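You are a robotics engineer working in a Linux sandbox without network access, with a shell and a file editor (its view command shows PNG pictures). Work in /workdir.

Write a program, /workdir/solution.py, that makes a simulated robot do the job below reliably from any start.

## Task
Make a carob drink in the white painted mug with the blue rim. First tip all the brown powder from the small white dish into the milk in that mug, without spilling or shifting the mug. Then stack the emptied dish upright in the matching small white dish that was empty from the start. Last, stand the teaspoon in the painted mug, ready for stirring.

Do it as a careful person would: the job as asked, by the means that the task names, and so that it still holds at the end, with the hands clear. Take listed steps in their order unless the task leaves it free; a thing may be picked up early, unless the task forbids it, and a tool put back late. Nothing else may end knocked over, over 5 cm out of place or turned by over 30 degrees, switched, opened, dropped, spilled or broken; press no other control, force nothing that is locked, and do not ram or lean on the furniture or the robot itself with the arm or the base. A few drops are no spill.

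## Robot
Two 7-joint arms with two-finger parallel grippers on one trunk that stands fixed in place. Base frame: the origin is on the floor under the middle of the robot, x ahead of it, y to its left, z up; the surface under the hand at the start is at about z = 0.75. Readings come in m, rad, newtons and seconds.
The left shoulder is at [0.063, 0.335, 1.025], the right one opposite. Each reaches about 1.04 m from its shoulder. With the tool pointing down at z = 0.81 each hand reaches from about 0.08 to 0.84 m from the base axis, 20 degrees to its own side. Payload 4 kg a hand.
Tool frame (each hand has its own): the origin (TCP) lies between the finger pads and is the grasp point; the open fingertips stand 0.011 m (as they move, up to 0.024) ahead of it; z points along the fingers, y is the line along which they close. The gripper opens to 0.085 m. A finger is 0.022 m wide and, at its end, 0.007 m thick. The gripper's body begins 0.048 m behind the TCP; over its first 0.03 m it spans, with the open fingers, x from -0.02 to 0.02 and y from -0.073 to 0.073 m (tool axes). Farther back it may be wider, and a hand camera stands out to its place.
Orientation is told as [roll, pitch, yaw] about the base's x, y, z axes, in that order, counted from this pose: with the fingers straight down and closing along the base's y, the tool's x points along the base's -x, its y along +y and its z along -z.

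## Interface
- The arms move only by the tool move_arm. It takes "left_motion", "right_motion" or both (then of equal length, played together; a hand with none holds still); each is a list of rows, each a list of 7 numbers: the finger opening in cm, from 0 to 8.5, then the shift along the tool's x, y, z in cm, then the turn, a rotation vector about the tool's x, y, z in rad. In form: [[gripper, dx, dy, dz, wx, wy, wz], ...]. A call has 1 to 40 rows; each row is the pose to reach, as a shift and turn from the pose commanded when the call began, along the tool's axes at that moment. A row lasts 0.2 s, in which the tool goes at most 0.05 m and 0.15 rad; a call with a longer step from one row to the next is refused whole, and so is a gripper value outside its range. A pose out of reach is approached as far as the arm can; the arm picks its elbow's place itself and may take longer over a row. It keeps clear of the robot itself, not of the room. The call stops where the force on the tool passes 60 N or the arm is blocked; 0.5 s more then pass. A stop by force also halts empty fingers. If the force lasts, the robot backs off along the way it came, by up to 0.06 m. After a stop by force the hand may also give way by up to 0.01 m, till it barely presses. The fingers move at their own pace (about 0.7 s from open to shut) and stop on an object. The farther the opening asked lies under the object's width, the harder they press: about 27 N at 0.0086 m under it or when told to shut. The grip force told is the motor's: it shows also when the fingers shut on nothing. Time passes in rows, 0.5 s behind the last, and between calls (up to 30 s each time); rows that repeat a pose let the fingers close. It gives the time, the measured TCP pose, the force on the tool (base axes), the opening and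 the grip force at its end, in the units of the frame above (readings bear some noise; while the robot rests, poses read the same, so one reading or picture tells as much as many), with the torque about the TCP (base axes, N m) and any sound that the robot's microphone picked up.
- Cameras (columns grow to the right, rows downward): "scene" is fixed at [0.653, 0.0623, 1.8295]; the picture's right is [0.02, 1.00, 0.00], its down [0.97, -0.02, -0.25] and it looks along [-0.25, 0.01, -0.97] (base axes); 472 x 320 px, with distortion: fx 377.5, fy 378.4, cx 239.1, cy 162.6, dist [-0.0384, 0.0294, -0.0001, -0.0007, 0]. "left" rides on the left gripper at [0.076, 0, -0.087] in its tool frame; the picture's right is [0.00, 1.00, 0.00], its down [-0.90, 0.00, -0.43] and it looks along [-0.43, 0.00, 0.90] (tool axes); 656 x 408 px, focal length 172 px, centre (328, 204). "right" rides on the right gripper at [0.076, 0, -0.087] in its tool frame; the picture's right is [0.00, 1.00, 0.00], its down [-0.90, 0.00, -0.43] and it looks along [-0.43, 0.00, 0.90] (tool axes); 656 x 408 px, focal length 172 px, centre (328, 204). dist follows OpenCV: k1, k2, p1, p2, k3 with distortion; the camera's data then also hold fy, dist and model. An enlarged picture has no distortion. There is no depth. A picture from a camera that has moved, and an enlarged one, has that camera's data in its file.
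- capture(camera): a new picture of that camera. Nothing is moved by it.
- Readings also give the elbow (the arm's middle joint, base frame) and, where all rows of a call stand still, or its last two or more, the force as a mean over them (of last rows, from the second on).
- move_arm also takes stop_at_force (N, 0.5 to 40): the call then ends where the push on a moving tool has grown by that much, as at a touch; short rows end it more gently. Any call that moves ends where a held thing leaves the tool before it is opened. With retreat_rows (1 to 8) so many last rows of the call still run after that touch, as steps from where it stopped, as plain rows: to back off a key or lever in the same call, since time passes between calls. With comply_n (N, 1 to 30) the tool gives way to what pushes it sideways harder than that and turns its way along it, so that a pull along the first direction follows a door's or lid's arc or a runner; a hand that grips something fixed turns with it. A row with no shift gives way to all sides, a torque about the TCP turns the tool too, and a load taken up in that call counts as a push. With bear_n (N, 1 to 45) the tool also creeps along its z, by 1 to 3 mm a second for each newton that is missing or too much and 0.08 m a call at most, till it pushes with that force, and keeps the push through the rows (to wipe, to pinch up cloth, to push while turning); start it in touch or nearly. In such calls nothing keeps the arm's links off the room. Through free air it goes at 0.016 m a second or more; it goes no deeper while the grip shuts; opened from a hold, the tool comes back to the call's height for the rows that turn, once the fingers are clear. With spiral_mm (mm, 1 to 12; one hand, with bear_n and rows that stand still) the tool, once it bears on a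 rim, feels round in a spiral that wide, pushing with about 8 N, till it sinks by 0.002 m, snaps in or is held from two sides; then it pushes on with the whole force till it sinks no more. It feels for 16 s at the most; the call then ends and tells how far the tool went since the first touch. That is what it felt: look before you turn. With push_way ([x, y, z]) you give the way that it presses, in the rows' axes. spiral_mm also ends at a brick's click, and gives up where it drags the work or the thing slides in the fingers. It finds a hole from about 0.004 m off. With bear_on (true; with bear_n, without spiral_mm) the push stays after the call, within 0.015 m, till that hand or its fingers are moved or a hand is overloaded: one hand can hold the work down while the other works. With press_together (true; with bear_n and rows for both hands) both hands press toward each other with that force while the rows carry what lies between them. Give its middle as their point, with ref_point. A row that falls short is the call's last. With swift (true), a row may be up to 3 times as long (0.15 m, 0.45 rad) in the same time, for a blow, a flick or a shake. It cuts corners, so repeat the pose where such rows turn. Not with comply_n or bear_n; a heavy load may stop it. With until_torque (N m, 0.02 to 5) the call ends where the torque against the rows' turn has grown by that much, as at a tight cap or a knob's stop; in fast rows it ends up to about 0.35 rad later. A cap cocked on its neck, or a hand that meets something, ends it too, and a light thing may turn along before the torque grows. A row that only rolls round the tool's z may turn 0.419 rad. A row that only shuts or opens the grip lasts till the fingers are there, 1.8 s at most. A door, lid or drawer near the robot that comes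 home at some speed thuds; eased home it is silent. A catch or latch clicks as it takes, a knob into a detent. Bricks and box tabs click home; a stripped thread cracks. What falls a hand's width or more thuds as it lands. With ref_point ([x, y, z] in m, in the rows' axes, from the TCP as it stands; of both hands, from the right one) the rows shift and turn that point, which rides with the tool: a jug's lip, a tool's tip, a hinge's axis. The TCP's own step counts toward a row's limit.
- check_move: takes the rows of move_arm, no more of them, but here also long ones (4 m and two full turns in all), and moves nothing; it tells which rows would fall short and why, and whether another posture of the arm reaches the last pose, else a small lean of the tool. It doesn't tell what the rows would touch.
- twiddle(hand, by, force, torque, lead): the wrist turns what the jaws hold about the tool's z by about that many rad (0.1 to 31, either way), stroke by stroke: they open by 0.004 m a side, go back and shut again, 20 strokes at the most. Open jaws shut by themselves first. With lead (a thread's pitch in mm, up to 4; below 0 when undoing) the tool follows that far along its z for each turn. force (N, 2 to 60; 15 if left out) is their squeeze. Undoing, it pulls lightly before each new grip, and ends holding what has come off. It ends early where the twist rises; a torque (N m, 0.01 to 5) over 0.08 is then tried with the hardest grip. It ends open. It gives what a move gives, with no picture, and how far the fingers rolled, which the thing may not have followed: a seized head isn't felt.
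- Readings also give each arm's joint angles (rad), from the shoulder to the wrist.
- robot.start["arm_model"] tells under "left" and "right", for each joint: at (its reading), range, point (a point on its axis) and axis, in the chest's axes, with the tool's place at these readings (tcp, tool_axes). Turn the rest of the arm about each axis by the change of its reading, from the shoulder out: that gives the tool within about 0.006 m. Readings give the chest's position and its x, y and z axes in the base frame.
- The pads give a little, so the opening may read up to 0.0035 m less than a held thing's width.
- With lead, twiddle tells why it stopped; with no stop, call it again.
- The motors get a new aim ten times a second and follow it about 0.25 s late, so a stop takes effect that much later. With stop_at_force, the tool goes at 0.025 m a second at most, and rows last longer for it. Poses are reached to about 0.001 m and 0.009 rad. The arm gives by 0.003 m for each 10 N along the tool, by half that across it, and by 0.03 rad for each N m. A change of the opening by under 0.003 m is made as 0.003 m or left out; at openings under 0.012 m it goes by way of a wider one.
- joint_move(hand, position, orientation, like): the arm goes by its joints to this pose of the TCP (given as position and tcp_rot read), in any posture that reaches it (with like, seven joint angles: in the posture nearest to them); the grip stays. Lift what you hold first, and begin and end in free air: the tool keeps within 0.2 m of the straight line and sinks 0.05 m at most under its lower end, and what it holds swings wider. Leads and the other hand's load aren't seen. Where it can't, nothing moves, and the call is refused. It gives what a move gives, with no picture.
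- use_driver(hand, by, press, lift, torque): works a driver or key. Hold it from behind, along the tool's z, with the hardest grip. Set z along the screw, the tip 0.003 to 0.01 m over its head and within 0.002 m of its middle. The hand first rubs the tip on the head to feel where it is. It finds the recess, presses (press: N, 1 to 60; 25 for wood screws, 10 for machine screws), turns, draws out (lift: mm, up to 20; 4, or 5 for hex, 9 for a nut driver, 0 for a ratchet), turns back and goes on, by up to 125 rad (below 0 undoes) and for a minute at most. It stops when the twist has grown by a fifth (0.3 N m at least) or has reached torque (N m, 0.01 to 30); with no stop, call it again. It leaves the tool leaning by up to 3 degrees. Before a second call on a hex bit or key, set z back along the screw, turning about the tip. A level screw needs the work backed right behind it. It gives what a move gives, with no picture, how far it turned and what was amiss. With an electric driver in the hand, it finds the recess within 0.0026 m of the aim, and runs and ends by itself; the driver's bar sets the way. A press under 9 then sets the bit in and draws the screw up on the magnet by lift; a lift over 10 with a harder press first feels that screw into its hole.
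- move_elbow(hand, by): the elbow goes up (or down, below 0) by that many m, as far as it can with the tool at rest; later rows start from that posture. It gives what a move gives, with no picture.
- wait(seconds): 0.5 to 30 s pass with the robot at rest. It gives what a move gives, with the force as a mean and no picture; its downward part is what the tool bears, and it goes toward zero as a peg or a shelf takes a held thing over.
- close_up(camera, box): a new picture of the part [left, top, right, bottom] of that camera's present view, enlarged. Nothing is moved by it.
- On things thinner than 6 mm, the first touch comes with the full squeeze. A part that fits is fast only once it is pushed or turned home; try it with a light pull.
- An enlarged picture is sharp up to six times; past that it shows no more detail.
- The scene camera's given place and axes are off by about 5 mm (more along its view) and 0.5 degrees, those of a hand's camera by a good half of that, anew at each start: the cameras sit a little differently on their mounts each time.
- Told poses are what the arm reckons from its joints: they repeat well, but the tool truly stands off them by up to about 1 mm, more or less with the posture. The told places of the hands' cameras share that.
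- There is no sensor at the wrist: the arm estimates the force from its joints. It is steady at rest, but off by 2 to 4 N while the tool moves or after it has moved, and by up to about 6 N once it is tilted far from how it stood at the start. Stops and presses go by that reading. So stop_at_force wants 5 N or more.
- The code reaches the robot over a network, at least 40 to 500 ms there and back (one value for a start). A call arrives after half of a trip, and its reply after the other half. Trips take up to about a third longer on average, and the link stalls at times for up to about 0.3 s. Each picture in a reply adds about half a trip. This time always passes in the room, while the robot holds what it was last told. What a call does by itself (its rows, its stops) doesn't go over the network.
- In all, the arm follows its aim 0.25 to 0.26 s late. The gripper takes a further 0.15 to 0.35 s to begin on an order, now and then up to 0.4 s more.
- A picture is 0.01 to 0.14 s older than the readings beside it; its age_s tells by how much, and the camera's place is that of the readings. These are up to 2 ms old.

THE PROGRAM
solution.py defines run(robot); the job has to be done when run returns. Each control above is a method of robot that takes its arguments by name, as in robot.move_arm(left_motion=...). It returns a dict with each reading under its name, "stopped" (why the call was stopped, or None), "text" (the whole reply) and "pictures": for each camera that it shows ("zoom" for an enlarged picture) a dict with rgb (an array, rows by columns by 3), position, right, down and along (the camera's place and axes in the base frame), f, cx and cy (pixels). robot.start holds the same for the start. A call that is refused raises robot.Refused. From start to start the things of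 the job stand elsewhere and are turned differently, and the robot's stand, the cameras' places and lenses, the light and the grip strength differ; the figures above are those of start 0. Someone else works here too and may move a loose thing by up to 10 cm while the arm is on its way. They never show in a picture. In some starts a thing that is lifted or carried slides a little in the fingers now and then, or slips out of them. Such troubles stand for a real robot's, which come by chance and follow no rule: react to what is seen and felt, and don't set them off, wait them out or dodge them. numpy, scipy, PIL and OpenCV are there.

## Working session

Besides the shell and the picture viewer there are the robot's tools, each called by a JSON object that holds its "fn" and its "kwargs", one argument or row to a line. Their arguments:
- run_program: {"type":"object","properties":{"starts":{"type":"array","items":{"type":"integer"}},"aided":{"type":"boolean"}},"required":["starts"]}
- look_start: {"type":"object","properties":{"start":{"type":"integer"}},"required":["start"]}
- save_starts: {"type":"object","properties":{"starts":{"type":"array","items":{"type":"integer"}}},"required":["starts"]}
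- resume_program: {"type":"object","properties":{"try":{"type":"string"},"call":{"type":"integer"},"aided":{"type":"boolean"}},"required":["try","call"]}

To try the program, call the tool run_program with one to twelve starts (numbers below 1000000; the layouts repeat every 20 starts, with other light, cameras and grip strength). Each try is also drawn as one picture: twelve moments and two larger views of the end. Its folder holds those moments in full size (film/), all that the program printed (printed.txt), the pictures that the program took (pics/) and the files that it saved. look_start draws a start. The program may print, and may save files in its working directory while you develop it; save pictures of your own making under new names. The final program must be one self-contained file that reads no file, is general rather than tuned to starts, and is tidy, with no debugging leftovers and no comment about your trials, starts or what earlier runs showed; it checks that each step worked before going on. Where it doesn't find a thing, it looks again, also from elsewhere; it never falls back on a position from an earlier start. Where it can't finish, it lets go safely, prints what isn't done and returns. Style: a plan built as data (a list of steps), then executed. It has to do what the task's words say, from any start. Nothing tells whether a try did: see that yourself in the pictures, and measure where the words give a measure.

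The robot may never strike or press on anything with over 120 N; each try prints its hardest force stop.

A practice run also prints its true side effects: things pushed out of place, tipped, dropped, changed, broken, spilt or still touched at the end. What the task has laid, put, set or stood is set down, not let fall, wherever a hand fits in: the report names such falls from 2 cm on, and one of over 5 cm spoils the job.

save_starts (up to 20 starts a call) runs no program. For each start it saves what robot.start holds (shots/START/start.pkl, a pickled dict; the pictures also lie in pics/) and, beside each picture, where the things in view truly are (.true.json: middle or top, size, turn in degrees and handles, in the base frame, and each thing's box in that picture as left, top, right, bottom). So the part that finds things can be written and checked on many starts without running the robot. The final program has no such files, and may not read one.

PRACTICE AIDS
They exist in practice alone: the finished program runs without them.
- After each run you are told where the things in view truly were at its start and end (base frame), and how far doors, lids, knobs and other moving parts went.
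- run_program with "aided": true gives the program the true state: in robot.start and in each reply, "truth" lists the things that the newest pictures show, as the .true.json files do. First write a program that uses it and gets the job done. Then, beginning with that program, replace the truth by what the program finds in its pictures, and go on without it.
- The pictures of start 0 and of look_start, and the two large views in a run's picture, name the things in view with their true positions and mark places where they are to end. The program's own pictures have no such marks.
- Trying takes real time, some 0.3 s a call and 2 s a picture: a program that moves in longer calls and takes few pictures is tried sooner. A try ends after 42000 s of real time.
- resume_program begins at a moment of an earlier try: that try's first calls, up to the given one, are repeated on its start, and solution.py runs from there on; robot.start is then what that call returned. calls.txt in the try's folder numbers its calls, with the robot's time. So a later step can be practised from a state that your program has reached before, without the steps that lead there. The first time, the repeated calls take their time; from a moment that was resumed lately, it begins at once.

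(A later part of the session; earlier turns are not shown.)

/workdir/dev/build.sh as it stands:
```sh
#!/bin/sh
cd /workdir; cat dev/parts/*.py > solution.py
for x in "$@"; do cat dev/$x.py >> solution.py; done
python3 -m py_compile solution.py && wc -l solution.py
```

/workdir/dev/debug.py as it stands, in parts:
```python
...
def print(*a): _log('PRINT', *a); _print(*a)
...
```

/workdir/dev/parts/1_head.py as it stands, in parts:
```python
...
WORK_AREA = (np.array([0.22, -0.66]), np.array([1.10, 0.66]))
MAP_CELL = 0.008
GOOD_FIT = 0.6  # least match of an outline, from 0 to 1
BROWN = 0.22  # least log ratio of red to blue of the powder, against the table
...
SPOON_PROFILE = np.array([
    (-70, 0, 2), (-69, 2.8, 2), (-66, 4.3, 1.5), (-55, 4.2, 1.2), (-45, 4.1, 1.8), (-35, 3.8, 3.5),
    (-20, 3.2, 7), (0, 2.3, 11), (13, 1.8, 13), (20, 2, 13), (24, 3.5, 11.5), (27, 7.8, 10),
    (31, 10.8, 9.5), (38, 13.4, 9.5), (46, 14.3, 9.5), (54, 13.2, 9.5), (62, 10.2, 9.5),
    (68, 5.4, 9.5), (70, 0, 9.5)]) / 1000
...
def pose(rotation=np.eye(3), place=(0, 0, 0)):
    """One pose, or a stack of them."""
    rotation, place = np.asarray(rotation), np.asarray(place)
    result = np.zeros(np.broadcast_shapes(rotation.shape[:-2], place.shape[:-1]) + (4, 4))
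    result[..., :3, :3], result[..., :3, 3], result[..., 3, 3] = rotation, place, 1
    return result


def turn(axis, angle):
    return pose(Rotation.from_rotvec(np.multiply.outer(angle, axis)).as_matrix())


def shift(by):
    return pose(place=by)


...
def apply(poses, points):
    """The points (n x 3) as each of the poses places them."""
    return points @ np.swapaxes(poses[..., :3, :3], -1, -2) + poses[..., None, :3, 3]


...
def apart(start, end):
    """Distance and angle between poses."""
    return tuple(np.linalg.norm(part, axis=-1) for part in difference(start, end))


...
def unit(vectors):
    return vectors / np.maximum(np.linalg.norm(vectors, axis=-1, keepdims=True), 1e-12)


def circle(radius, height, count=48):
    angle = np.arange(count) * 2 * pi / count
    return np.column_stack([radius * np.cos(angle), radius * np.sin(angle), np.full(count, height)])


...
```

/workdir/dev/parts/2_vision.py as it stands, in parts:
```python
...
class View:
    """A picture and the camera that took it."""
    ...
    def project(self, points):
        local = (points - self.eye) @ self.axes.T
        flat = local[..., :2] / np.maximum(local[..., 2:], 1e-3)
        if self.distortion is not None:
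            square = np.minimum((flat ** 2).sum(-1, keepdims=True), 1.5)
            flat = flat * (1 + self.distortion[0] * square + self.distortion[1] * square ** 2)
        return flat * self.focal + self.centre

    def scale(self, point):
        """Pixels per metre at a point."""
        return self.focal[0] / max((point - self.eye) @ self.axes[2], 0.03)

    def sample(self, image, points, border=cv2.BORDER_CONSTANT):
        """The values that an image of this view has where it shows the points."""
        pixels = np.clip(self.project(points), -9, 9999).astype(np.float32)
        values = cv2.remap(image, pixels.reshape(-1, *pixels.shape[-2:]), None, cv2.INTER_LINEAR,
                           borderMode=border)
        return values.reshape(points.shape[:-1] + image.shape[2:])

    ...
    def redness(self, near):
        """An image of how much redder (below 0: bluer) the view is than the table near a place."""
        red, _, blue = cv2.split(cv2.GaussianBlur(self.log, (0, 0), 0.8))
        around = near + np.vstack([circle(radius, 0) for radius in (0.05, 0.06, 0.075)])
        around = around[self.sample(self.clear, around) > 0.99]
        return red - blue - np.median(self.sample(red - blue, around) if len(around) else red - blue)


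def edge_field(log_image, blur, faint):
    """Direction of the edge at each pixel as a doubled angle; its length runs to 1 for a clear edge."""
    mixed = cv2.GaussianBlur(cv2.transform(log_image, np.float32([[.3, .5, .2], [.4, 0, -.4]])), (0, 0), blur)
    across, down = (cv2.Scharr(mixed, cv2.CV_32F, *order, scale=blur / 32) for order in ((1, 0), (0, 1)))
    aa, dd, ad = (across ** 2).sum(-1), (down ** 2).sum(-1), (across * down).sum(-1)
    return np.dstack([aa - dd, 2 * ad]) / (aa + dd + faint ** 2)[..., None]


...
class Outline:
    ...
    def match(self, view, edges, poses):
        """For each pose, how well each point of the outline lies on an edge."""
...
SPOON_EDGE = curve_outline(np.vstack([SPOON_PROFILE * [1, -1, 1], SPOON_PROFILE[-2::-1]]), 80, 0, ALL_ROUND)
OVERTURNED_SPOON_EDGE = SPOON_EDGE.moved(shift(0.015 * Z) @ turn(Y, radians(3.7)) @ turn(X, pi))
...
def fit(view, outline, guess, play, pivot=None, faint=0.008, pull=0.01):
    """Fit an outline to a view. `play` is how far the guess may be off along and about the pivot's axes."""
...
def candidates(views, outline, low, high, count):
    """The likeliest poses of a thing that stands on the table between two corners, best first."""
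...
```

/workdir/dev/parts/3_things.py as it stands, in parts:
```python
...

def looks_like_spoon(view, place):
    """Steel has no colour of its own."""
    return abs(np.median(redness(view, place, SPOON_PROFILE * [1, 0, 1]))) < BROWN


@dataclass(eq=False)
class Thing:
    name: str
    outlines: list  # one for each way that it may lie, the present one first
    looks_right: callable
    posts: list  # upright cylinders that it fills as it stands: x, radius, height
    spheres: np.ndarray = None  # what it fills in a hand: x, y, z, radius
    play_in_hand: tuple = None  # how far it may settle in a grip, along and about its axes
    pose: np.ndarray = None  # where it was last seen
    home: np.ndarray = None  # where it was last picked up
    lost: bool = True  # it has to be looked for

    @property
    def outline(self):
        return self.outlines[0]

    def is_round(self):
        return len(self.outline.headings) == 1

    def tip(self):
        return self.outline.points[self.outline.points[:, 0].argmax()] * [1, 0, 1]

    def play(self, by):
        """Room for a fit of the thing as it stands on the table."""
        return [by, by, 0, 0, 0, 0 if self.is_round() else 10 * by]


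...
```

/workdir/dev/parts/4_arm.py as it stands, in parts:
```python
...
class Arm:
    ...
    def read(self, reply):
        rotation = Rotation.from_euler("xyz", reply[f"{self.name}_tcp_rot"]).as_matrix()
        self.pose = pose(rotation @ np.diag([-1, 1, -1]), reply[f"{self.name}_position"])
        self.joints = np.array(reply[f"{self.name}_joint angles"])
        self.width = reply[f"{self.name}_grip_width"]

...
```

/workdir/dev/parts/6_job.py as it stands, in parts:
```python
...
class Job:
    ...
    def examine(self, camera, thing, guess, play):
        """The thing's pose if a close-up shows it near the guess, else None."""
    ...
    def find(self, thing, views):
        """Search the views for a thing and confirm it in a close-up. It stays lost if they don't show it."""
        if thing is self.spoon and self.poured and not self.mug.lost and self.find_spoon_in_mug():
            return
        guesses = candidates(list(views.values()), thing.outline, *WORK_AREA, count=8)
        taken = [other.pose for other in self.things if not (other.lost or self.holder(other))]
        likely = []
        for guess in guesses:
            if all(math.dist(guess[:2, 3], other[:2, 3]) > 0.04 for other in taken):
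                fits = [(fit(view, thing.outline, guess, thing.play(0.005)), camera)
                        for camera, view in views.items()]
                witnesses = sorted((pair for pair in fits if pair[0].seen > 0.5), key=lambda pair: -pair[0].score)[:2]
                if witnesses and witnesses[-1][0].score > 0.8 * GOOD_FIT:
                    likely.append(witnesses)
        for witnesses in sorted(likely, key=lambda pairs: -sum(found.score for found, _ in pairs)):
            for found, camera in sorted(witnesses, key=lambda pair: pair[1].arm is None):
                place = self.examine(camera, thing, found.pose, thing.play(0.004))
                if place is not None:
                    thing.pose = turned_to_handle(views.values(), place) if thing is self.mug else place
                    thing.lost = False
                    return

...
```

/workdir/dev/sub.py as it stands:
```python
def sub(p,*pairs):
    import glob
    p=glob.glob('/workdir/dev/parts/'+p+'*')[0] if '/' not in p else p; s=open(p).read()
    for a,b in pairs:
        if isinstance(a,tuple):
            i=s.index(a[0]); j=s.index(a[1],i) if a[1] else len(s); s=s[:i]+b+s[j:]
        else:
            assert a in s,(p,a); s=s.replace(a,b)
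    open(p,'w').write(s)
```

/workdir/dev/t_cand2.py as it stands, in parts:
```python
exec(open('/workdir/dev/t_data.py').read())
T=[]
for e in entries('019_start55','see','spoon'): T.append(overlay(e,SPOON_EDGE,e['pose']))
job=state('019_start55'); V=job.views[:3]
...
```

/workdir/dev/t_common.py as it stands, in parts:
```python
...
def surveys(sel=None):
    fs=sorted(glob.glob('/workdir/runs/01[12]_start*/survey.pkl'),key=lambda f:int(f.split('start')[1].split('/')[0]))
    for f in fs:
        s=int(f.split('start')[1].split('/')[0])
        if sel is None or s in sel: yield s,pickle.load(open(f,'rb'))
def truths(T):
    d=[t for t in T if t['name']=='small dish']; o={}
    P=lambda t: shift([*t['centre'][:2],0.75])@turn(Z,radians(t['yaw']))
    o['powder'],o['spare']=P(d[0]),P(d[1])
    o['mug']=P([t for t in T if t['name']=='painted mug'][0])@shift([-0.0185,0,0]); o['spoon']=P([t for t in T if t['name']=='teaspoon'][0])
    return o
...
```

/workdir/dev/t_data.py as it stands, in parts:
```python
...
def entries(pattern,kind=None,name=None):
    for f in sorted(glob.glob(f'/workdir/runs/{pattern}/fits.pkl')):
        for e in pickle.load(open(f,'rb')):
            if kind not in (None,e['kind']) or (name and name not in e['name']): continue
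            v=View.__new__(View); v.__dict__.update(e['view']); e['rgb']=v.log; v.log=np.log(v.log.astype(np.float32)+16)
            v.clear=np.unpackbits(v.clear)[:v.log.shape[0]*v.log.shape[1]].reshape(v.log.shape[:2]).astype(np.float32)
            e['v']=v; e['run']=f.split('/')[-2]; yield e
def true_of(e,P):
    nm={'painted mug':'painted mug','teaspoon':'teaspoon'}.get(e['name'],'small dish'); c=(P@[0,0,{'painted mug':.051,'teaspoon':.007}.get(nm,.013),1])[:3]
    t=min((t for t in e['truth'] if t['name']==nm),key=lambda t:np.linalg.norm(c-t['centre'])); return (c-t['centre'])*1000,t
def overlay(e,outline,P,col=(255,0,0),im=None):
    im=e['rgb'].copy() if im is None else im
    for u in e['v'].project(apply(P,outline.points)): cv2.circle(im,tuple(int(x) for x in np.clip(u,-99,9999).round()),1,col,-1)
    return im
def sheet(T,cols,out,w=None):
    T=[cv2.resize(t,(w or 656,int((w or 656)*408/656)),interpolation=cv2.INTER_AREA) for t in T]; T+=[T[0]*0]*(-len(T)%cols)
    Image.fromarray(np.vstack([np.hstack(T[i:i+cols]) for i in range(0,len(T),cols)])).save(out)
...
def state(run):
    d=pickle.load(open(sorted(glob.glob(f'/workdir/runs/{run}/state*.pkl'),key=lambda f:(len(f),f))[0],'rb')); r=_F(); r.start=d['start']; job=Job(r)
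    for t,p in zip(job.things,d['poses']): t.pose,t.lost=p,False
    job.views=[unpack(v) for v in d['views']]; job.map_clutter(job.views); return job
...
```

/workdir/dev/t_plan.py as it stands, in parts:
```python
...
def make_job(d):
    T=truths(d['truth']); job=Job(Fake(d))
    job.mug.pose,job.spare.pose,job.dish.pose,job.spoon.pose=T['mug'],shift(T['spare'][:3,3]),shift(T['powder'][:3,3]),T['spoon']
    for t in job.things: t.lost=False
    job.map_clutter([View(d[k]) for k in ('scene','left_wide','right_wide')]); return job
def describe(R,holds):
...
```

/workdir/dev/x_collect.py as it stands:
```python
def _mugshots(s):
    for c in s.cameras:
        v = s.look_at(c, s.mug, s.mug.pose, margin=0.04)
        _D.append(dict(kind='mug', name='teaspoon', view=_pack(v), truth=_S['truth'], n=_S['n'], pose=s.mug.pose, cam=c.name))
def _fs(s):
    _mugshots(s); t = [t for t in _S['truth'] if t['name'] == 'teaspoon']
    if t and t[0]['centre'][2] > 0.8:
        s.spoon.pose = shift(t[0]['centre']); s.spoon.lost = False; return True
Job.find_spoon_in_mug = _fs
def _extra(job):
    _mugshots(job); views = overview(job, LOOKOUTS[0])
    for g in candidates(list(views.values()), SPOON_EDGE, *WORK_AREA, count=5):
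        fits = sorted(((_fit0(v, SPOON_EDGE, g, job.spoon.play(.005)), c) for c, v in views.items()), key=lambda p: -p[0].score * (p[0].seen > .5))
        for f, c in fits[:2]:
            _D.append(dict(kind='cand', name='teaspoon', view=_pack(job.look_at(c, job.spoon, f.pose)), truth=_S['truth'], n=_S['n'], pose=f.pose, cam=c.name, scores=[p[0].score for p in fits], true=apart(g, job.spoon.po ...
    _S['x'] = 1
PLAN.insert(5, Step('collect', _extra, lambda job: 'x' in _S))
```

View /workdir/pics/c55.png

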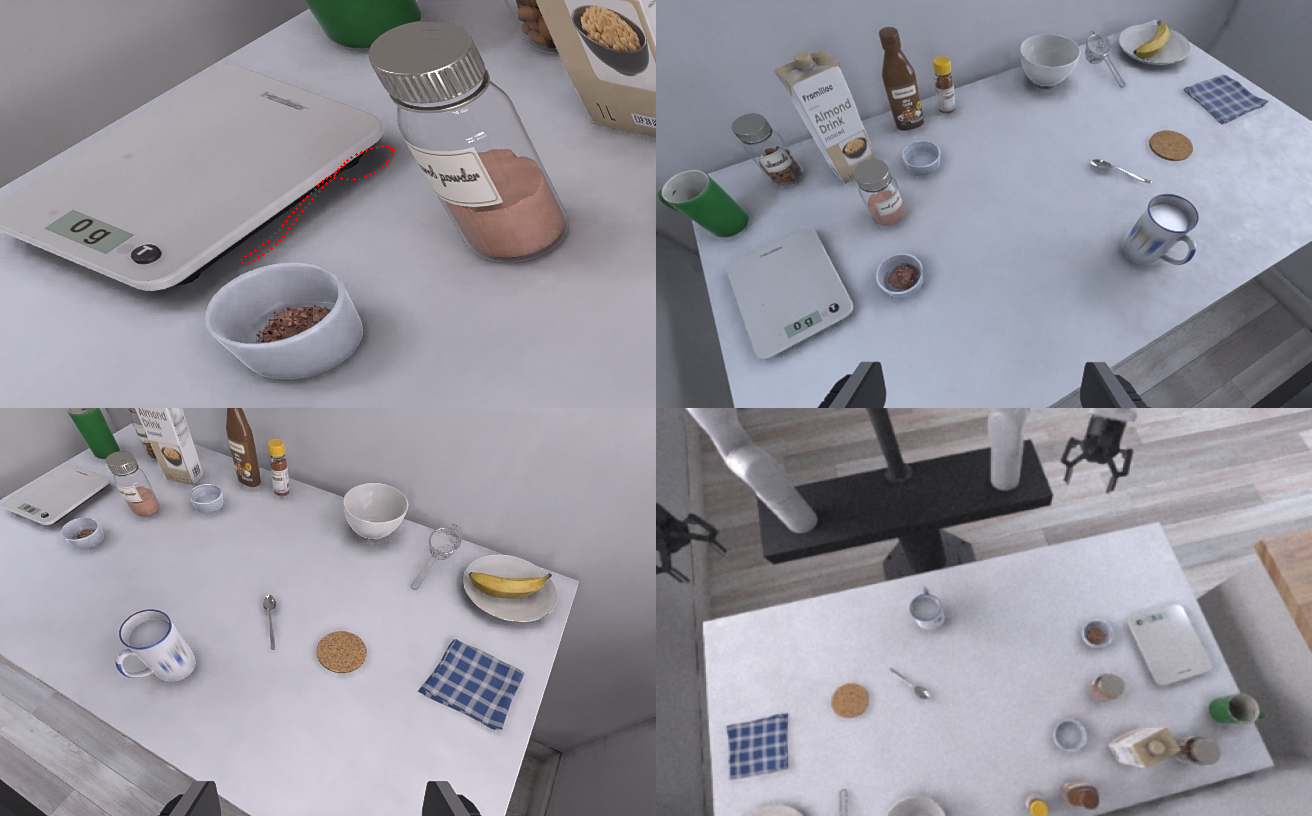

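```bash
cd /workdir && cat > dev/t_cand3.py <<'E'
exec(open('/workdir/dev/t_data.py').read())
def cross(v,o,P):
    pts=apply(P,o.points); ed=edge_field(v.log,max(.0005*v.scale(pts[40]),.9),.015)*v.clear[...,None]
    ways=unit(v.project(pts+1e-4*o.tangents@P[:3,:3].T)-v.project(pts)); ax=unit(v.project(pts[40])-v.project(pts[0]))
    w=(1-(ways@ax)**2)*v.sample(v.clear,pts)
    return (o.match(v,ed,P[None])[0]*w).sum()/max(w.sum(),1e-3),w.sum()
A=[];B=[]
if sys.argv[1]=='0':
  for e in entries('0*','see','spoon'):
    err,t=true_of(e,e['pose']); o=OVERTURNED_SPOON_EDGE if t['tilt']>90 else SPOON_EDGE
    f=fit(e['v'],o,e['pose'],[.001,.001,0,0,0,.01]); c,w=cross(e['v'],o,f.pose)
    (A if np.linalg.norm(err[:2])<12 else B).append(f'{c:.2f}({f.score:.2f},{w:.0f})')
else:
  def each():
    for s,d in surveys(): yield [View(d[k]) for k in ('left_wide','right_wide','scene')],truths(d['truth'])['spoon']
  for V,S in each():
    for g in candidates(V,SPOON_EDGE,*WORK_AREA,4):
        F=[fit(v,SPOON_EDGE,g,[.005,.005,0,0,0,.05]) for v in V]; c=sorted((cross(v,SPOON_EDGE,f.pose)[0] for v,f in zip(V,F)),reverse=True)
        (A if apart(g,S)[0]<.02 else B).append(f'{c[0]:.2f}/{c[1]:.2f}')
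print('true',*sorted(A)[:40]); print('false',*sorted(B)[-25:])
E
export OMP_NUM_THREADS=1; python3 dev/t_cand3.py 0 > /tmp/a.txt & python3 dev/t_cand3.py 1; wait; cat /tmp/a.txt
```

```text
true 0.51/0.44 0.58/0.49 0.60/0.46 0.65/0.63 0.67/0.42 0.68/0.47 0.68/0.52 0.68/0.62 0.68/0.67 0.69/0.62 0.70/0.59 0.74/0.52 0.74/0.55 0.74/0.70 0.74/0.71 0.75/0.59 0.75/0.65 0.76/0.67 0.82/0.63 0.83/0.59
false 0.37/0.18 0.38/-0.13 0.39/0.03 0.41/0.15 0.44/0.07 0.44/0.37 0.45/0.02 0.45/0.06 0.45/0.27 0.45/0.42 0.46/0.11 0.47/0.12 0.47/0.32 0.47/0.45 0.48/0.02 0.48/0.15 0.48/0.27 0.49/0.09 0.49/0.16 0.50/0.39 0.50/0.43 0.51/0.39 0.52/0.48 0.54/0.45 0.55/0.49
true 0.13(0.56,11) 0.15(0.16,4) 0.23(0.58,10) 0.25(0.70,10) 0.33(0.55,11) 0.34(0.69,9) 0.35(0.66,10) 0.36(0.63,11) 0.36(0.64,11) 0.37(0.70,10) 0.39(0.64,10) 0.41(0.74,11) 0.42(0.67,11) 0.42(0.68,12) 0.42(0.77,8) 0.43(0.58,12) 0.43(0.71,10) 0.44(0.70,10) 0.45(0.69,10) 0.47(0.67,10) 0.47(0.73,13) 0.49(0.70,10) 0.49(0.74,12) 0.50(0.58,13) 0.50(0.66,11) 0.50(0.71,10) 0.50(0.71,10) 0.50(0.71,10) 0.51(0.75,10) 0.53(0.69,10) 0.54(0.65,10) 0.54(0.67,10) 0.54(0.71,11) 0.55(0.60,12) 0.55(0.65,6) 0.55(0.71,11) 0.55(0.72,11) 0.55(0.74,11) 0.55(0.75,11) 0.55(0.77,6)
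false -0.00(0.58,4) -0.04(0.36,13) -0.04(0.37,13) -0.12(0.47,9) -0.21(0.12,10) 0.00(0.07,6) 0.00(0.51,9) 0.02(0.24,9) 0.03(0.11,11) 0.07(0.55,12) 0.08(0.46,9) 0.09(0.27,10) 0.09(0.56,13) 0.10(0.23,14) 0.14(0.36,9) 0.19(0.28,9) 0.19(0.55,13) 0.20(0.60,9) 0.21(0.43,14) 0.28(0.68,5) 0.30(0.63,9) 0.31(0.56,12) 0.40(0.64,6) 0.41(0.72,9)
```

```bash
cd /workdir && cat > dev/t_cand3.py <<'E'
exec(open('/workdir/dev/t_data.py').read())
import matplotlib; matplotlib.use('Agg')
E
python3 -c "import matplotlib" 2>&1 | tail -1
cat > dev/t_cand3.py <<'E'
exec(open('/workdir/dev/t_data.py').read())
HALO=circle(1,0.008)*[0.088,0.024,1]; HALO[:,1]*=1+HALO[:,0]*5
def halo(v,P):
    pts=apply(P,HALO); ed=np.linalg.norm(edge_field(v.log,max(.0007*v.scale(pts[0]),.9),.02),axis=-1); w=v.sample(v.clear,pts)>.99
    return v.sample(ed,pts)[w].mean() if w.any() else 1
A=[];B=[]
if sys.argv[1]=='0':
  for e in entries('0*','see','spoon'):
    err,t=true_of(e,e['pose']); o=OVERTURNED_SPOON_EDGE if t['tilt']>90 else SPOON_EDGE
    f=fit(e['v'],o,e['pose'],[.001,.001,0,0,0,.01]); h=halo(e['v'],f.pose)
    (A if np.linalg.norm(err[:2])<12 else B).append((f.score-h,f'{f.score:.2f}-{h:.2f}'))
else:
  def each():
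    for s,d in surveys(): yield [View(d[k]) for k in ('left_wide','right_wide','scene')],truths(d['truth'])['spoon']
  for V,S in each():
    for g in candidates(V,SPOON_EDGE,*WORK_AREA,4):
        F=[fit(v,SPOON_EDGE,g,[.005,.005,0,0,0,.05]) for v in V]; c=sorted(((f.score,halo(v,f.pose)) for v,f in zip(V,F)),reverse=True)[:2]
        (A if apart(g,S)[0]<.02 else B).append((sum(a-b for a,b in c),'/'.join(f'{a:.2f}-{b:.2f}' for a,b in c)))
print('true',*[a[1] for a in sorted(A)[:14]]); print('false',*[a[1] for a in sorted(B)[-12:]])
E
export OMP_NUM_THREADS=1; python3 dev/t_cand3.py 0 > /tmp/a.txt & python3 dev/t_cand3.py 1; wait; cat /tmp/a.txt
```

```text
ModuleNotFoundError: No module named 'matplotlib'
true 0.72-0.19/0.68-0.37 0.75-0.27/0.74-0.29 0.83-0.25/0.76-0.41 0.88-0.23/0.72-0.42 0.82-0.29/0.70-0.27 0.78-0.29/0.76-0.30 0.76-0.32/0.75-0.24 0.76-0.25/0.75-0.27 0.82-0.22/0.70-0.27 0.83-0.20/0.63-0.23 0.80-0.24/0.79-0.30 0.85-0.24/0.74-0.30 0.83-0.16/0.66-0.26 0.79-0.26/0.79-0.23
false 0.68-0.42/0.55-0.30 0.79-0.35/0.77-0.69 0.72-0.40/0.59-0.34 0.76-0.41/0.70-0.47 0.71-0.36/0.67-0.44 0.72-0.42/0.71-0.41 0.68-0.30/0.65-0.42 0.73-0.41/0.64-0.33 0.79-0.47/0.66-0.35 0.73-0.41/0.70-0.39 0.65-0.28/0.61-0.30 0.66-0.37/0.64-0.20
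true 0.16-0.11 0.65-0.24 0.55-0.12 0.71-0.26 0.67-0.22 0.65-0.20 0.58-0.12 0.68-0.22 0.58-0.12 0.80-0.33 0.56-0.08 0.64-0.14 0.58-0.07 0.60-0.10
false 0.51-0.34 0.37-0.18 0.72-0.51 0.47-0.20 0.64-0.33 0.55-0.23 0.58-0.25 0.55-0.20 0.56-0.18 0.46-0.04 0.56-0.12 0.68-0.17
```

```bash
cd /workdir && cat > dev/t_cand3.py <<'E'
exec(open('/workdir/dev/t_data.py').read())
HALO=circle(1,0.008)*[0.088,0.026,1]; HALO[:,1]*=1+HALO[:,0]*5
def feats(v,o,P):
    pts=apply(P,o.points); ed=edge_field(v.log,max(.0006*v.scale(pts[40]),.9),.02)*v.clear[...,None]
    ways=unit(v.project(pts+1e-4*o.tangents@P[:3,:3].T)-v.project(pts)); ax=unit(v.project(pts[40])-v.project(pts[0]))
    w=(1-(ways@ax)**2)*v.sample(v.clear,pts); c=(o.match(v,ed,P[None])[0]*w).sum()/max(w.sum(),1e-3)
    h=v.sample(np.linalg.norm(ed,axis=-1),apply(P,HALO)).mean()
    bowl=apply(P,np.vstack([circle(r,.006,24)*[1.5,1,1]+[.047,0,0] for r in (.003,.006,.009,.011)])); g=v.sample(v.log[...,1].copy(),bowl)[v.sample(v.clear,bowl)>.99]
    return c,h,(g.std() if len(g) else 0)
A=[];B=[]
if sys.argv[1]=='0':
  for e in entries('0*','see','spoon'):
    err,t=true_of(e,e['pose']); o=OVERTURNED_SPOON_EDGE if t['tilt']>90 else SPOON_EDGE
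    f=fit(e['v'],o,e['pose'],[.001,.001,0,0,0,.01]); c,h,s=feats(e['v'],o,f.pose); im=overlay(e,o,f.pose); L=f'{f.score:.2f}+{c:.2f}-{h:.2f},s{s:.2f}'; cv2.putText(im,L,(5,40),0,1.3,(0,130,0),3)
    if f.score>.5: (A if np.linalg.norm(err[:2])<12 else B).append((f.score+c-h,L,im))
  A.sort(key=lambda a:a[0]); B.sort(key=lambda a:-a[0]); sheet([a[2] for a in A[:8]+B[:8]],4,'/workdir/pics/c.png',400)
else:
  def each():
    for s,d in surveys(): yield [View(d[k]) for k in ('left_wide','right_wide','scene')],truths(d['truth'])['spoon']
  for V,S in each():
    for g in candidates(V,SPOON_EDGE,*WORK_AREA,4):
        F=[fit(v,SPOON_EDGE,g,[.005,.005,0,0,0,.05]) for v in V]; c=sorted((f.score+np.dot(feats(v,SPOON_EDGE,f.pose),[1,-1,0]) for v,f in zip(V,F)),reverse=True)[:2]
        (A if apart(g,S)[0]<.02 else B).append((sum(c),'%.2f/%.2f'%tuple(c)))
  print('true',*[a[1] for a in sorted(A)[:8]]); print('false',*[a[1] for a in sorted(B)[-8:]])
E
export OMP_NUM_THREADS=1; python3 dev/t_cand3.py 0 > /tmp/a.txt & python3 dev/t_cand3.py 1; wait; cat /tmp/a.txt
```

```text
true 1.13/0.82 1.35/0.65 1.21/0.87 1.29/0.79 1.33/0.80 1.12/1.02 1.13/1.09 1.16/1.09
false 0.81/0.44 0.84/0.56 0.79/0.61 0.76/0.67 0.81/0.73 0.87/0.67 0.82/0.75 0.90/0.72
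```

View /workdir/pics/c.png

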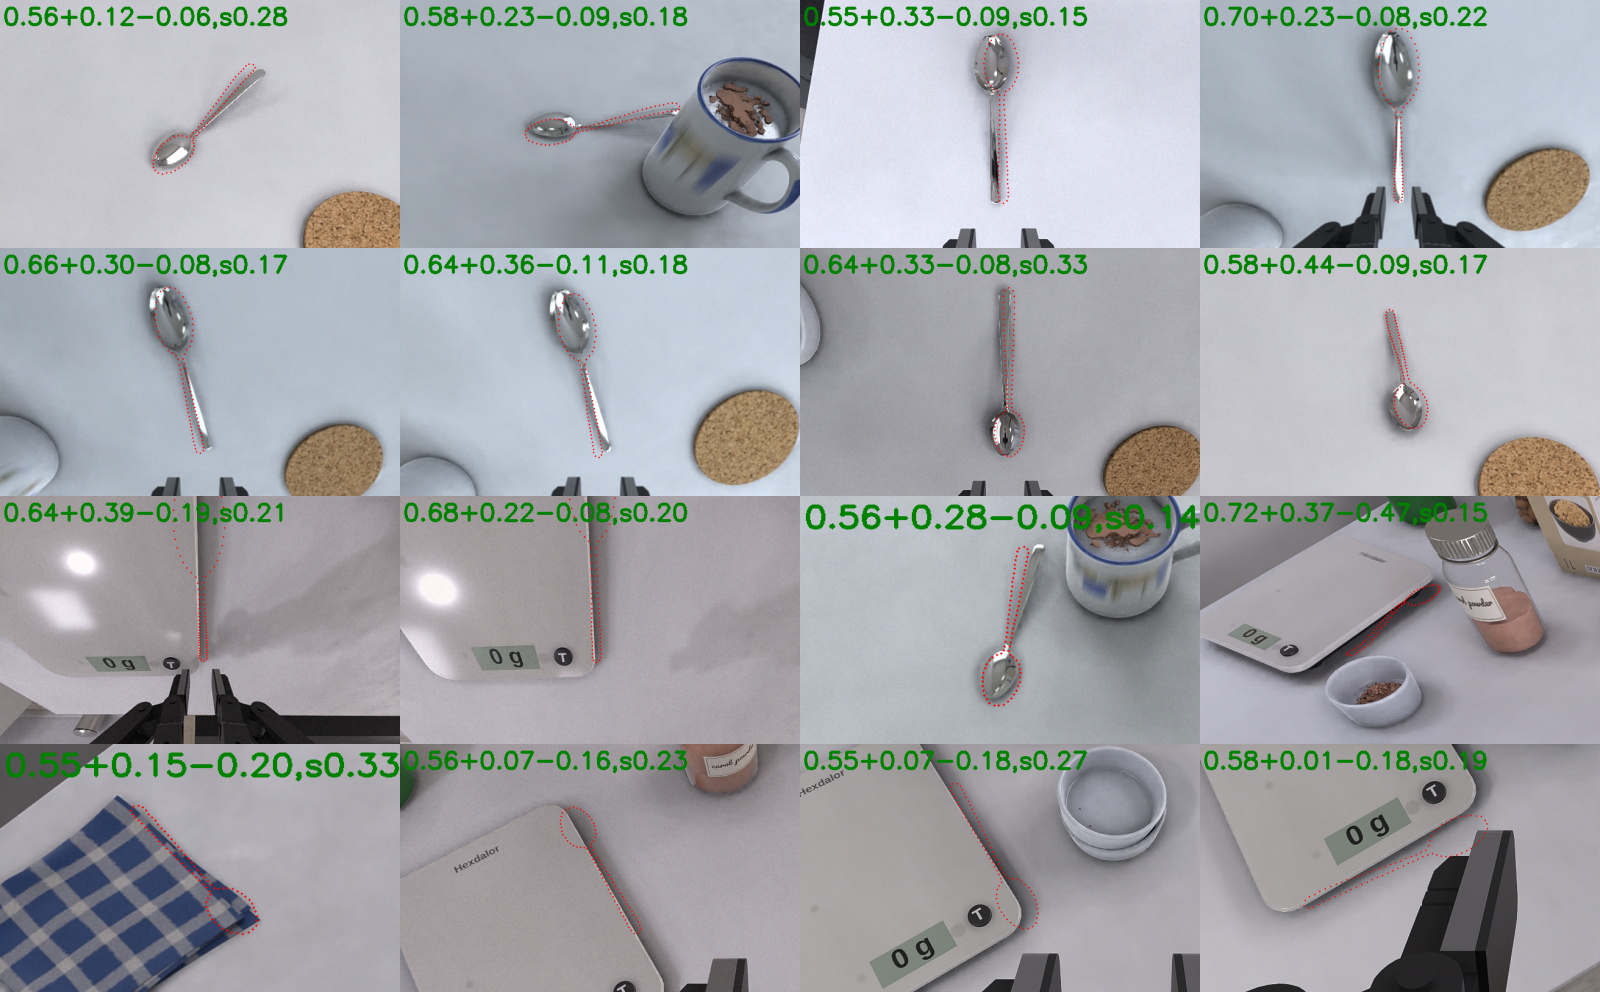

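```bash
cd /workdir; cat > dev/t_sfit.py <<'E'
exec(open('/workdir/dev/t_cand3.py').read().split('A=[];B=[]')[0])
E=[e for e in entries('0*','see','spoon') if np.linalg.norm(true_of(e,e['pose'])[0][:2])<15 and e['tool'] is not None]
E=E[::2]
def dense(o):
    k=np.r_[np.arange(80),np.repeat(np.flatnonzero(abs(o.tangents[:,0])<.9),2)]; return replace(o,points=o.points[k],tangents=o.tangents[k],tube=o.tube[k])
D=int(sys.argv[1])
for faint in (.008,.02,.04):
    R=[]
    for e in E:
        t=true_of(e,e['pose'])[1]; S=shift([*t['centre'][:2],.75])@turn(Z,radians(t['yaw']))
        if S[:3,0]@e['pose'][:3,0]<0: S=S@turn(Z,pi)
        g=S@shift([.003,.003,0]); F=[fit(e['v'],dense(o) if D else o,g,[.006,.006,0,0,0,.06],faint=faint) for o in (SPOON_EDGE,OVERTURNED_SPOON_EDGE)]; k=int(F[1].score>F[0].score)
        d=(np.linalg.inv(S)@F[k].pose@[-.04,0,0,1])[:2]-[-.04,0]; c,h,_=feats(e['v'],(SPOON_EDGE,OVERTURNED_SPOON_EDGE)[k],F[k].pose)
        R.append([*abs(d)*1000,F[k].score,c-h,k!=(t['tilt']>90)])
    R=np.array(R); print(D,faint,len(R),'x',np.percentile(R[:,0],[50,90,100]).round(1),'y',np.percentile(R[:,1],[50,90,100]).round(1),'score',np.sort(R[:,2])[[0,1,3,20]].round(2),'c-h',np.sort(R[:,3])[[0,1,3,20]].round(2),'wrong side',R[:,4].sum(),flush=True)
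E
export OMP_NUM_THREADS=1; python3 dev/t_sfit.py 0 > /tmp/a.txt & python3 dev/t_sfit.py 1; wait; cat /tmp/a.txt
```

```text
1 0.008 47 x [1.  4.3 6.5] y [1.1 4.2 6.7] score [0.58 0.62 0.63 0.7 ] c-h [0.2  0.32 0.35 0.55] wrong side 2.0
1 0.02 47 x [1.  3.3 5.2] y [1.  4.  5.8] score [0.45 0.45 0.46 0.61] c-h [0.2  0.26 0.4  0.56] wrong side 1.0
1 0.04 47 x [ 1.1  3.8 11.8] y [ 0.9  3.3 10.6] score [0.29 0.3  0.33 0.48] c-h [0.2  0.26 0.4  0.56] wrong side 3.0
0 0.008 47 x [1.2 4.7 6.7] y [1.1 4.  5.9] score [0.6  0.62 0.63 0.74] c-h [0.18 0.19 0.26 0.48] wrong side 4.0
0 0.02 47 x [1.2 4.7 6.7] y [1.  3.2 4.9] score [0.42 0.46 0.47 0.6 ] c-h [0.17 0.18 0.29 0.52] wrong side 3.0
0 0.04 47 x [1.1 3.4 5.2] y [0.8 3.4 4.8] score [0.26 0.27 0.31 0.47] c-h [0.18 0.18 0.26 0.54] wrong side 1.0
```

```bash
cd /workdir && python3 - <<'E'
exec(open('dev/sub.py').read())
sub('1_',("GOOD_FIT = 0.6 ","GOOD_FIT = 0.55 "))
sub('3_',(("def looks_like_spoon","@dataclass(eq=False)"),'''def looks_like_spoon(view, place):
    """Above 0 for colourless steel with edges across its length, and few edges round about it."""
    if abs(np.median(redness(view, place, SPOON_PROFILE * [1, 0, 1]))) > BROWN:
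        return 0.0
    edges = edge_field(view.log, max(0.0006 * view.scale(place[:3, 3]), 0.9), 0.02) * view.clear[..., None]
    around = circle(1, 0.008) * [0.088, 0.026, 1]
    around[:, 1] *= 1 + 5 * around[:, 0]
    busy = view.sample(np.linalg.norm(edges, axis=-1), apply(place, around)).mean()
    points = apply(place, SPOON_EDGE.points)
    pixels = view.project(points)
    lengthwise = unit(np.gradient(pixels, axis=0)) @ unit(pixels[len(pixels) // 2] - pixels[0])
    weights = (1 - lengthwise ** 2) * view.sample(view.clear, points) + 1e-6
    across = max(np.average(outline.match(view, edges, place[None])[0], weights=weights)
                 for outline in (SPOON_EDGE, OVERTURNED_SPOON_EDGE))
    return max(across - busy - 0.1, 0.0)


'''),("looks_right: callable","looks_right: Callable  # how much a view of a pose is like it; 0 if not at all"))
sub('6_',(("                fits = [(fit(view, thing.outline, guess, thing.play(0.005)), camera)","                if place is not None:"),'''                fits = {camera: fit(view, thing.outline, guess, thing.play(0.005)) for camera, view in views.items()}
                witnesses = [(found.score + thing.looks_right(views[camera], found.pose), camera, found.pose)
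                             for camera, found in fits.items() if found.seen > 0.5 and found.score > 0.8 * GOOD_FIT]
                if len(witnesses) > 1:
                    likely.append(sorted(witnesses, key=lambda witness: -witness[0])[:2])
        for witnesses in sorted(likely, key=lambda pair: -pair[0][0] - pair[1][0]):
            for _, camera, guess in sorted(witnesses, key=lambda witness: witness[1].arm is None):
                place = self.examine(camera, thing, guess, thing.play(0.004))
'''))
s=open('dev/x_collect.py').read(); i=s.index("; views = overview"); j=s.index("    _S['x'] = 1"); open('dev/x_collect.py','w').write(s[:i]+'\n'+s[j:])
E
dev/build.sh debug x_collect; python3 - <<'E'
exec(open('/workdir/dev/t_data.py').read())
job=state('019_start55'); V=dict(zip(job.cameras,job.views))
job.look_at=lambda c,*a,**k: V[c]
for t in job.things: t.lost=True
for t in job.things: job.find(t,V); print(t.name,t.lost,t.pose[:2,3])
E
```

```text
1454 solution.py
painted mug False [ 0.5042 -0.0117]
empty dish False [0.9347 0.2618]
powder dish False [0.6758 0.4235]
teaspoon False [ 0.6814 -0.1135]
```

{"fn": "run_program", "kwargs": {
  "starts": [70,72,75,77,78,79,62,35],
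  "aided": true
}}

```text
start 70: the program ran to its end; ended at 499 s after 275 calls; force stops 0; side effects: none; picture: runs/021_start70/film.png
truly, at the start (base frame, m): small dish middle [0.58, -0.037, 0.763], turned 40.0 degrees; painted mug middle [0.748, -0.102, 0.801], turned 169.0 degrees; small dish middle [0.742, 0.165, 0.763], turned 26.0 degrees; teaspoon middle [0.795, -0.218, 0.757], turned 161.0 degrees
truly, at the end (base frame, m): small dish middle [0.734, 0.165, 0.785], turned 102.0 degrees; painted mug middle [0.748, -0.102, 0.801], turned 169.0 degrees; small dish middle [0.735, 0.166, 0.763], turned 25.0 degrees; teaspoon middle [0.773, -0.107, 0.817], turned 141.0 degrees
truly, parts that move: kitchen scale tare button slides from 0 (shut) to 2 (open) mm: -0 at the start, -0 to -0 on the way, -0 at the end; syrup bottle flip lid turns from 0 (shut) to 150 (open) degrees: -0 at the start, -0 to -0 on the way, -0 at the end
stack the emptied dish in the other one: the empty dish is no longer where it was
stack the emptied dish in the other one: no clear way is within reach
stack the emptied dish in the other one: the empty dish is no longer where it was
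stack the emptied dish in the other one: no clear way is within reach
pick up the teaspoon: the teaspoon is no longer where it was
pick up the teaspoon: the teaspoon is no longer where it was
pick up the teaspoon: the teaspoon is no longer where it was
pick up the teaspoon: the teaspoon is no longer where it was
pick up the teaspoon: the teaspoon is no longer where it was
stand the teaspoon in the mug: the teaspoon slipped out of the fingers

start 72: the program ran to its end; ended at 182 s after 93 calls; force stops 0; side effects: none; picture: runs/021_start72/film.png
truly, at the start (base frame, m): small dish middle [0.663, -0.001, 0.763], turned 107.0 degrees; painted mug middle [0.515, -0.174, 0.801], turned -158.0 degrees; small dish middle [0.597, 0.308, 0.763], turned 93.0 degrees; teaspoon middle [0.693, -0.299, 0.757], turned -180.0 degrees; lid middle [0.73, 0.275, 0.849], turned -75.0 degrees; carob jar middle [0.73, 0.275, 0.801], turned -75.0 degrees
truly, at the end (base frame, m): small dish middle [0.594, 0.313, 0.785], turned 55.0 degrees; painted mug middle [0.515, -0.174, 0.801], turned -158.0 degrees; small dish middle [0.594, 0.313, 0.763], turned 94.0 degrees; teaspoon middle [0.544, -0.173, 0.819], turned 146.0 degrees; kitchen scale tare button middle [0.567, 0.441, 0.769], slid to -0.0 (shut 0.0, open 0.002); coaster middle [0.59, -0.385, 0.753], turned -78.0 degrees; kitchen scale middle [0.65, 0.5, 0.759], turned -87.0 degrees
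truly, parts that move: kitchen scale tare button slides from 0 (shut) to 2 (open) mm: -0 at the start, -0 to -0 on the way, -0 at the end; syrup bottle flip lid turns from 0 (shut) to 150 (open) degrees: -0 at the start, -0 to -0 on the way, -0 at the end

start 75: the program ran to its end; ended at 529 s after 369 calls; force stops 0; side effects: none; picture: runs/021_start75/film.png
truly, at the start (base frame, m): small dish middle [0.676, 0.425, 0.763], turned 0.0 degrees; painted mug middle [0.486, -0.01, 0.801], turned 174.0 degrees; small dish middle [0.935, 0.261, 0.763], turned 57.0 degrees; teaspoon middle [0.685, -0.111, 0.757], turned 37.0 degrees
truly, at the end (base frame, m): small dish middle [0.93, 0.253, 0.784], turned 90.0 degrees; painted mug middle [0.486, -0.01, 0.801], turned 174.0 degrees; small dish middle [0.929, 0.254, 0.763], turned 52.0 degrees; teaspoon middle [0.489, -0.015, 0.82], turned 16.0 degrees
truly, parts that move: kitchen scale tare button slides from 0 (shut) to 2 (open) mm: -0 at the start, -0 to -0 on the way, -0 at the end; syrup bottle flip lid turns from 0 (shut) to 150 (open) degrees: -0 at the start, -0 to -0 on the way, -0 at the end
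stack the emptied dish in the other one: the empty dish is no longer where it was
stack the emptied dish in the other one: the empty dish is not to be seen
stack the emptied dish in the other one: the empty dish is not to be seen
stack the emptied dish in the other one: the empty dish is no longer where it was
stack the emptied dish in the other one: the empty dish is not to be seen
stack the emptied dish in the other one: the empty dish is not to be seen
stack the emptied dish in the other one: the empty dish is not to be seen
stack the emptied dish in the other one: the empty dish is not to be seen
stack the emptied dish in the other one: the empty dish is no longer where it was
pick up the teaspoon: the teaspoon is no longer where it was
pick up the teaspoon: the teaspoon is no longer where it was

start 77: the program ran to its end; ended at 207 s after 87 calls; force stops 0; side effects: none; picture: runs/021_start77/film.png
truly, at the start (base frame, m): small dish middle [0.683, 0.243, 0.763], turned 73.0 degrees; painted mug middle [0.564, 0.144, 0.801], turned -98.0 degrees; small dish middle [0.697, 0.119, 0.763], turned -108.0 degrees; teaspoon middle [0.718, -0.276, 0.757], turned -145.0 degrees
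truly, at the end (base frame, m): small dish middle [0.69, 0.119, 0.785], turned 82.0 degrees; painted mug middle [0.564, 0.145, 0.801], turned -99.0 degrees; small dish middle [0.69, 0.118, 0.763], turned -111.0 degrees; teaspoon middle [0.565, 0.173, 0.817], turned -45.0 degrees; kitchen scale tare button middle [0.644, 0.39, 0.769], slid to -0.0 (shut 0.0, open 0.002); coaster middle [0.667, -0.435, 0.753], turned -78.0 degrees
truly, parts that move: kitchen scale tare button slides from 0 (shut) to 2 (open) mm: -0 at the start, -0 to -0 on the way, -0 at the end
stand the teaspoon in the mug: the teaspoon slipped out of the fingers

start 78: the program ran to its end; ended at 469 s after 319 calls; force stops 0; side effects: none; picture: runs/021_start78/film.png
truly, at the start (base frame, m): small dish middle [0.597, 0.036, 0.763], turned -167.0 degrees; painted mug middle [0.676, 0.181, 0.801], turned 105.0 degrees; small dish middle [0.811, 0.202, 0.763], turned 56.0 degrees; teaspoon middle [0.601, -0.159, 0.757], turned -164.0 degrees
truly, at the end (base frame, m): small dish middle [0.501, 0.257, 0.763], turned -158.0 degrees; painted mug middle [0.676, 0.181, 0.801], turned 105.0 degrees; small dish middle [0.805, 0.2, 0.763], turned 57.0 degrees; teaspoon middle [0.601, -0.159, 0.757], turned -164.0 degrees; kitchen scale tare button middle [0.534, 0.49, 0.769], slid to -0.0 (shut 0.0, open 0.002); coaster middle [0.557, -0.335, 0.753], turned -78.0 degrees; lid middle [0.697, 0.325, 0.849], turned -75.0 degrees; kitchen scale middle [0.617, 0.55, 0.759], turned -87.0 degrees
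truly, parts that move: kitchen scale tare button slides from 0 (shut) to 2 (open) mm: -0 at the start, -0 to -0 on the way, -0 at the end; syrup bottle flip lid turns from 0 (shut) to 150 (open) degrees: -0 at the start, -0 to -0 on the way, -0 at the end
stack the emptied dish in the other one: the empty dish is no longer where it was
stack the emptied dish in the other one: the empty dish is not to be seen
stack the emptied dish in the other one: the empty dish is not to be seen
stack the emptied dish in the other one: the empty dish is not to be seen
stack the emptied dish in the other one: the empty dish is not to be seen
stack the emptied dish in the other one: the empty dish is not to be seen
stack the emptied dish in the other one: the empty dish is not to be seen
stack the emptied dish in the other one: the empty dish is not to be seen
stack the emptied dish in the other one: the empty dish is not to be seen
stack the emptied dish in the other one: the empty dish is not to be seen
Not done: stack the emptied dish in the other one; collect; pick up the teaspoon; stand the teaspoon in the mug

start 79: the program ran to its end; ended at 926 s after 777 calls; force stops 0; side effects: teaspoon on the floor; teaspoon was dropped, not set down; picture: runs/021_start79/film.png
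truly, at the start (base frame, m): small dish middle [0.528, 0.349, 0.763], turned 172.0 degrees; painted mug middle [0.66, -0.003, 0.801], turned 125.0 degrees; small dish middle [0.677, 0.141, 0.763], turned -151.0 degrees; teaspoon middle [0.452, -0.39, 0.757], turned -122.0 degrees; lid middle [0.702, 0.275, 0.849], turned -75.0 degrees; carob jar middle [0.702, 0.275, 0.801], turned -75.0 degrees
truly, at the end (base frame, m): small dish middle [0.678, 0.14, 0.785], turned -76.0 degrees; painted mug middle [0.66, -0.003, 0.801], turned 125.0 degrees; small dish middle [0.677, 0.141, 0.763], turned -151.0 degrees; teaspoon middle [0.225, -0.176, 0.007], turned -92.0 degrees; kitchen scale tare button middle [0.539, 0.44, 0.769], slid to -0.0 (shut 0.0, open 0.002); coaster middle [0.562, -0.385, 0.753], turned -78.0 degrees; kitchen scale middle [0.622, 0.5, 0.759], turned -87.0 degrees; lid middle [0.702, 0.275, 0.849], turned -75.0 degrees
truly, parts that move: kitchen scale tare button slides from 0 (shut) to 2 (open) mm: -0 at the start, -0 to -0 on the way, -0 at the end; syrup bottle flip lid turns from 0 (shut) to 150 (open) degrees: -0 at the start, -0 to -0 on the way, -0 at the end
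stand the teaspoon in the mug: the teaspoon slipped out of the fingers
stand the teaspoon in the mug: the teaspoon is not to be seen
stand the teaspoon in the mug: the teaspoon is not to be seen
stand the teaspoon in the mug: the teaspoon is not to be seen
stand the teaspoon in the mug: the teaspoon is not to be seen
stand the teaspoon in the mug: the teaspoon is not to be seen
stand the teaspoon in the mug: the teaspoon is not to be seen
stand the teaspoon in the mug: the teaspoon is not to be seen
stand the teaspoon in the mug: the teaspoon is not to be seen
stand the teaspoon in the mug: the teaspoon is not to be seen
Not done: stand the teaspoon in the mug

start 62: the program ran to its end; ended at 163 s after 88 calls; force stops 0; side effects: none; picture: runs/021_start62/film.png
truly, at the start (base frame, m): small dish middle [0.721, 0.309, 0.763], turned -148.0 degrees; painted mug middle [0.592, 0.079, 0.801], turned -23.0 degrees; small dish middle [0.878, 0.157, 0.763], turned -43.0 degrees; teaspoon middle [0.59, -0.236, 0.757], turned 121.0 degrees
truly, at the end (base frame, m): small dish middle [0.874, 0.158, 0.784], turned -156.0 degrees; painted mug middle [0.592, 0.079, 0.801], turned -23.0 degrees; small dish middle [0.875, 0.157, 0.763], turned -46.0 degrees; teaspoon middle [0.584, 0.077, 0.818], turned 139.0 degrees
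truly, parts that move: kitchen scale tare button slides from 0 (shut) to 2 (open) mm: -0 at the start, -0 to -0 on the way, -0 at the end

start 35: the program ran to its end; ended at 177 s after 90 calls; force stops 0; side effects: none; picture: runs/021_start35/film.png
truly, at the start (base frame, m): small dish middle [0.676, 0.425, 0.763], turned 0.0 degrees; painted mug middle [0.486, -0.01, 0.801], turned 174.0 degrees; small dish middle [0.935, 0.261, 0.763], turned 57.0 degrees; teaspoon middle [0.685, -0.111, 0.757], turned 37.0 degrees
truly, at the end (base frame, m): small dish middle [0.936, 0.261, 0.784], turned 61.0 degrees; painted mug middle [0.486, -0.01, 0.801], turned 174.0 degrees; small dish middle [0.935, 0.261, 0.763], turned 57.0 degrees; teaspoon middle [0.509, -0.017, 0.816], turned 146.0 degrees
truly, parts that move: kitchen scale tare button slides from 0 (shut) to 2 (open) mm: -0 at the start, -0 to -0 on the way, -0 at the end; syrup bottle flip lid turns from 0 (shut) to 150 (open) degrees: -0 at the start, -0 to -0 on the way, -0 at the end
```

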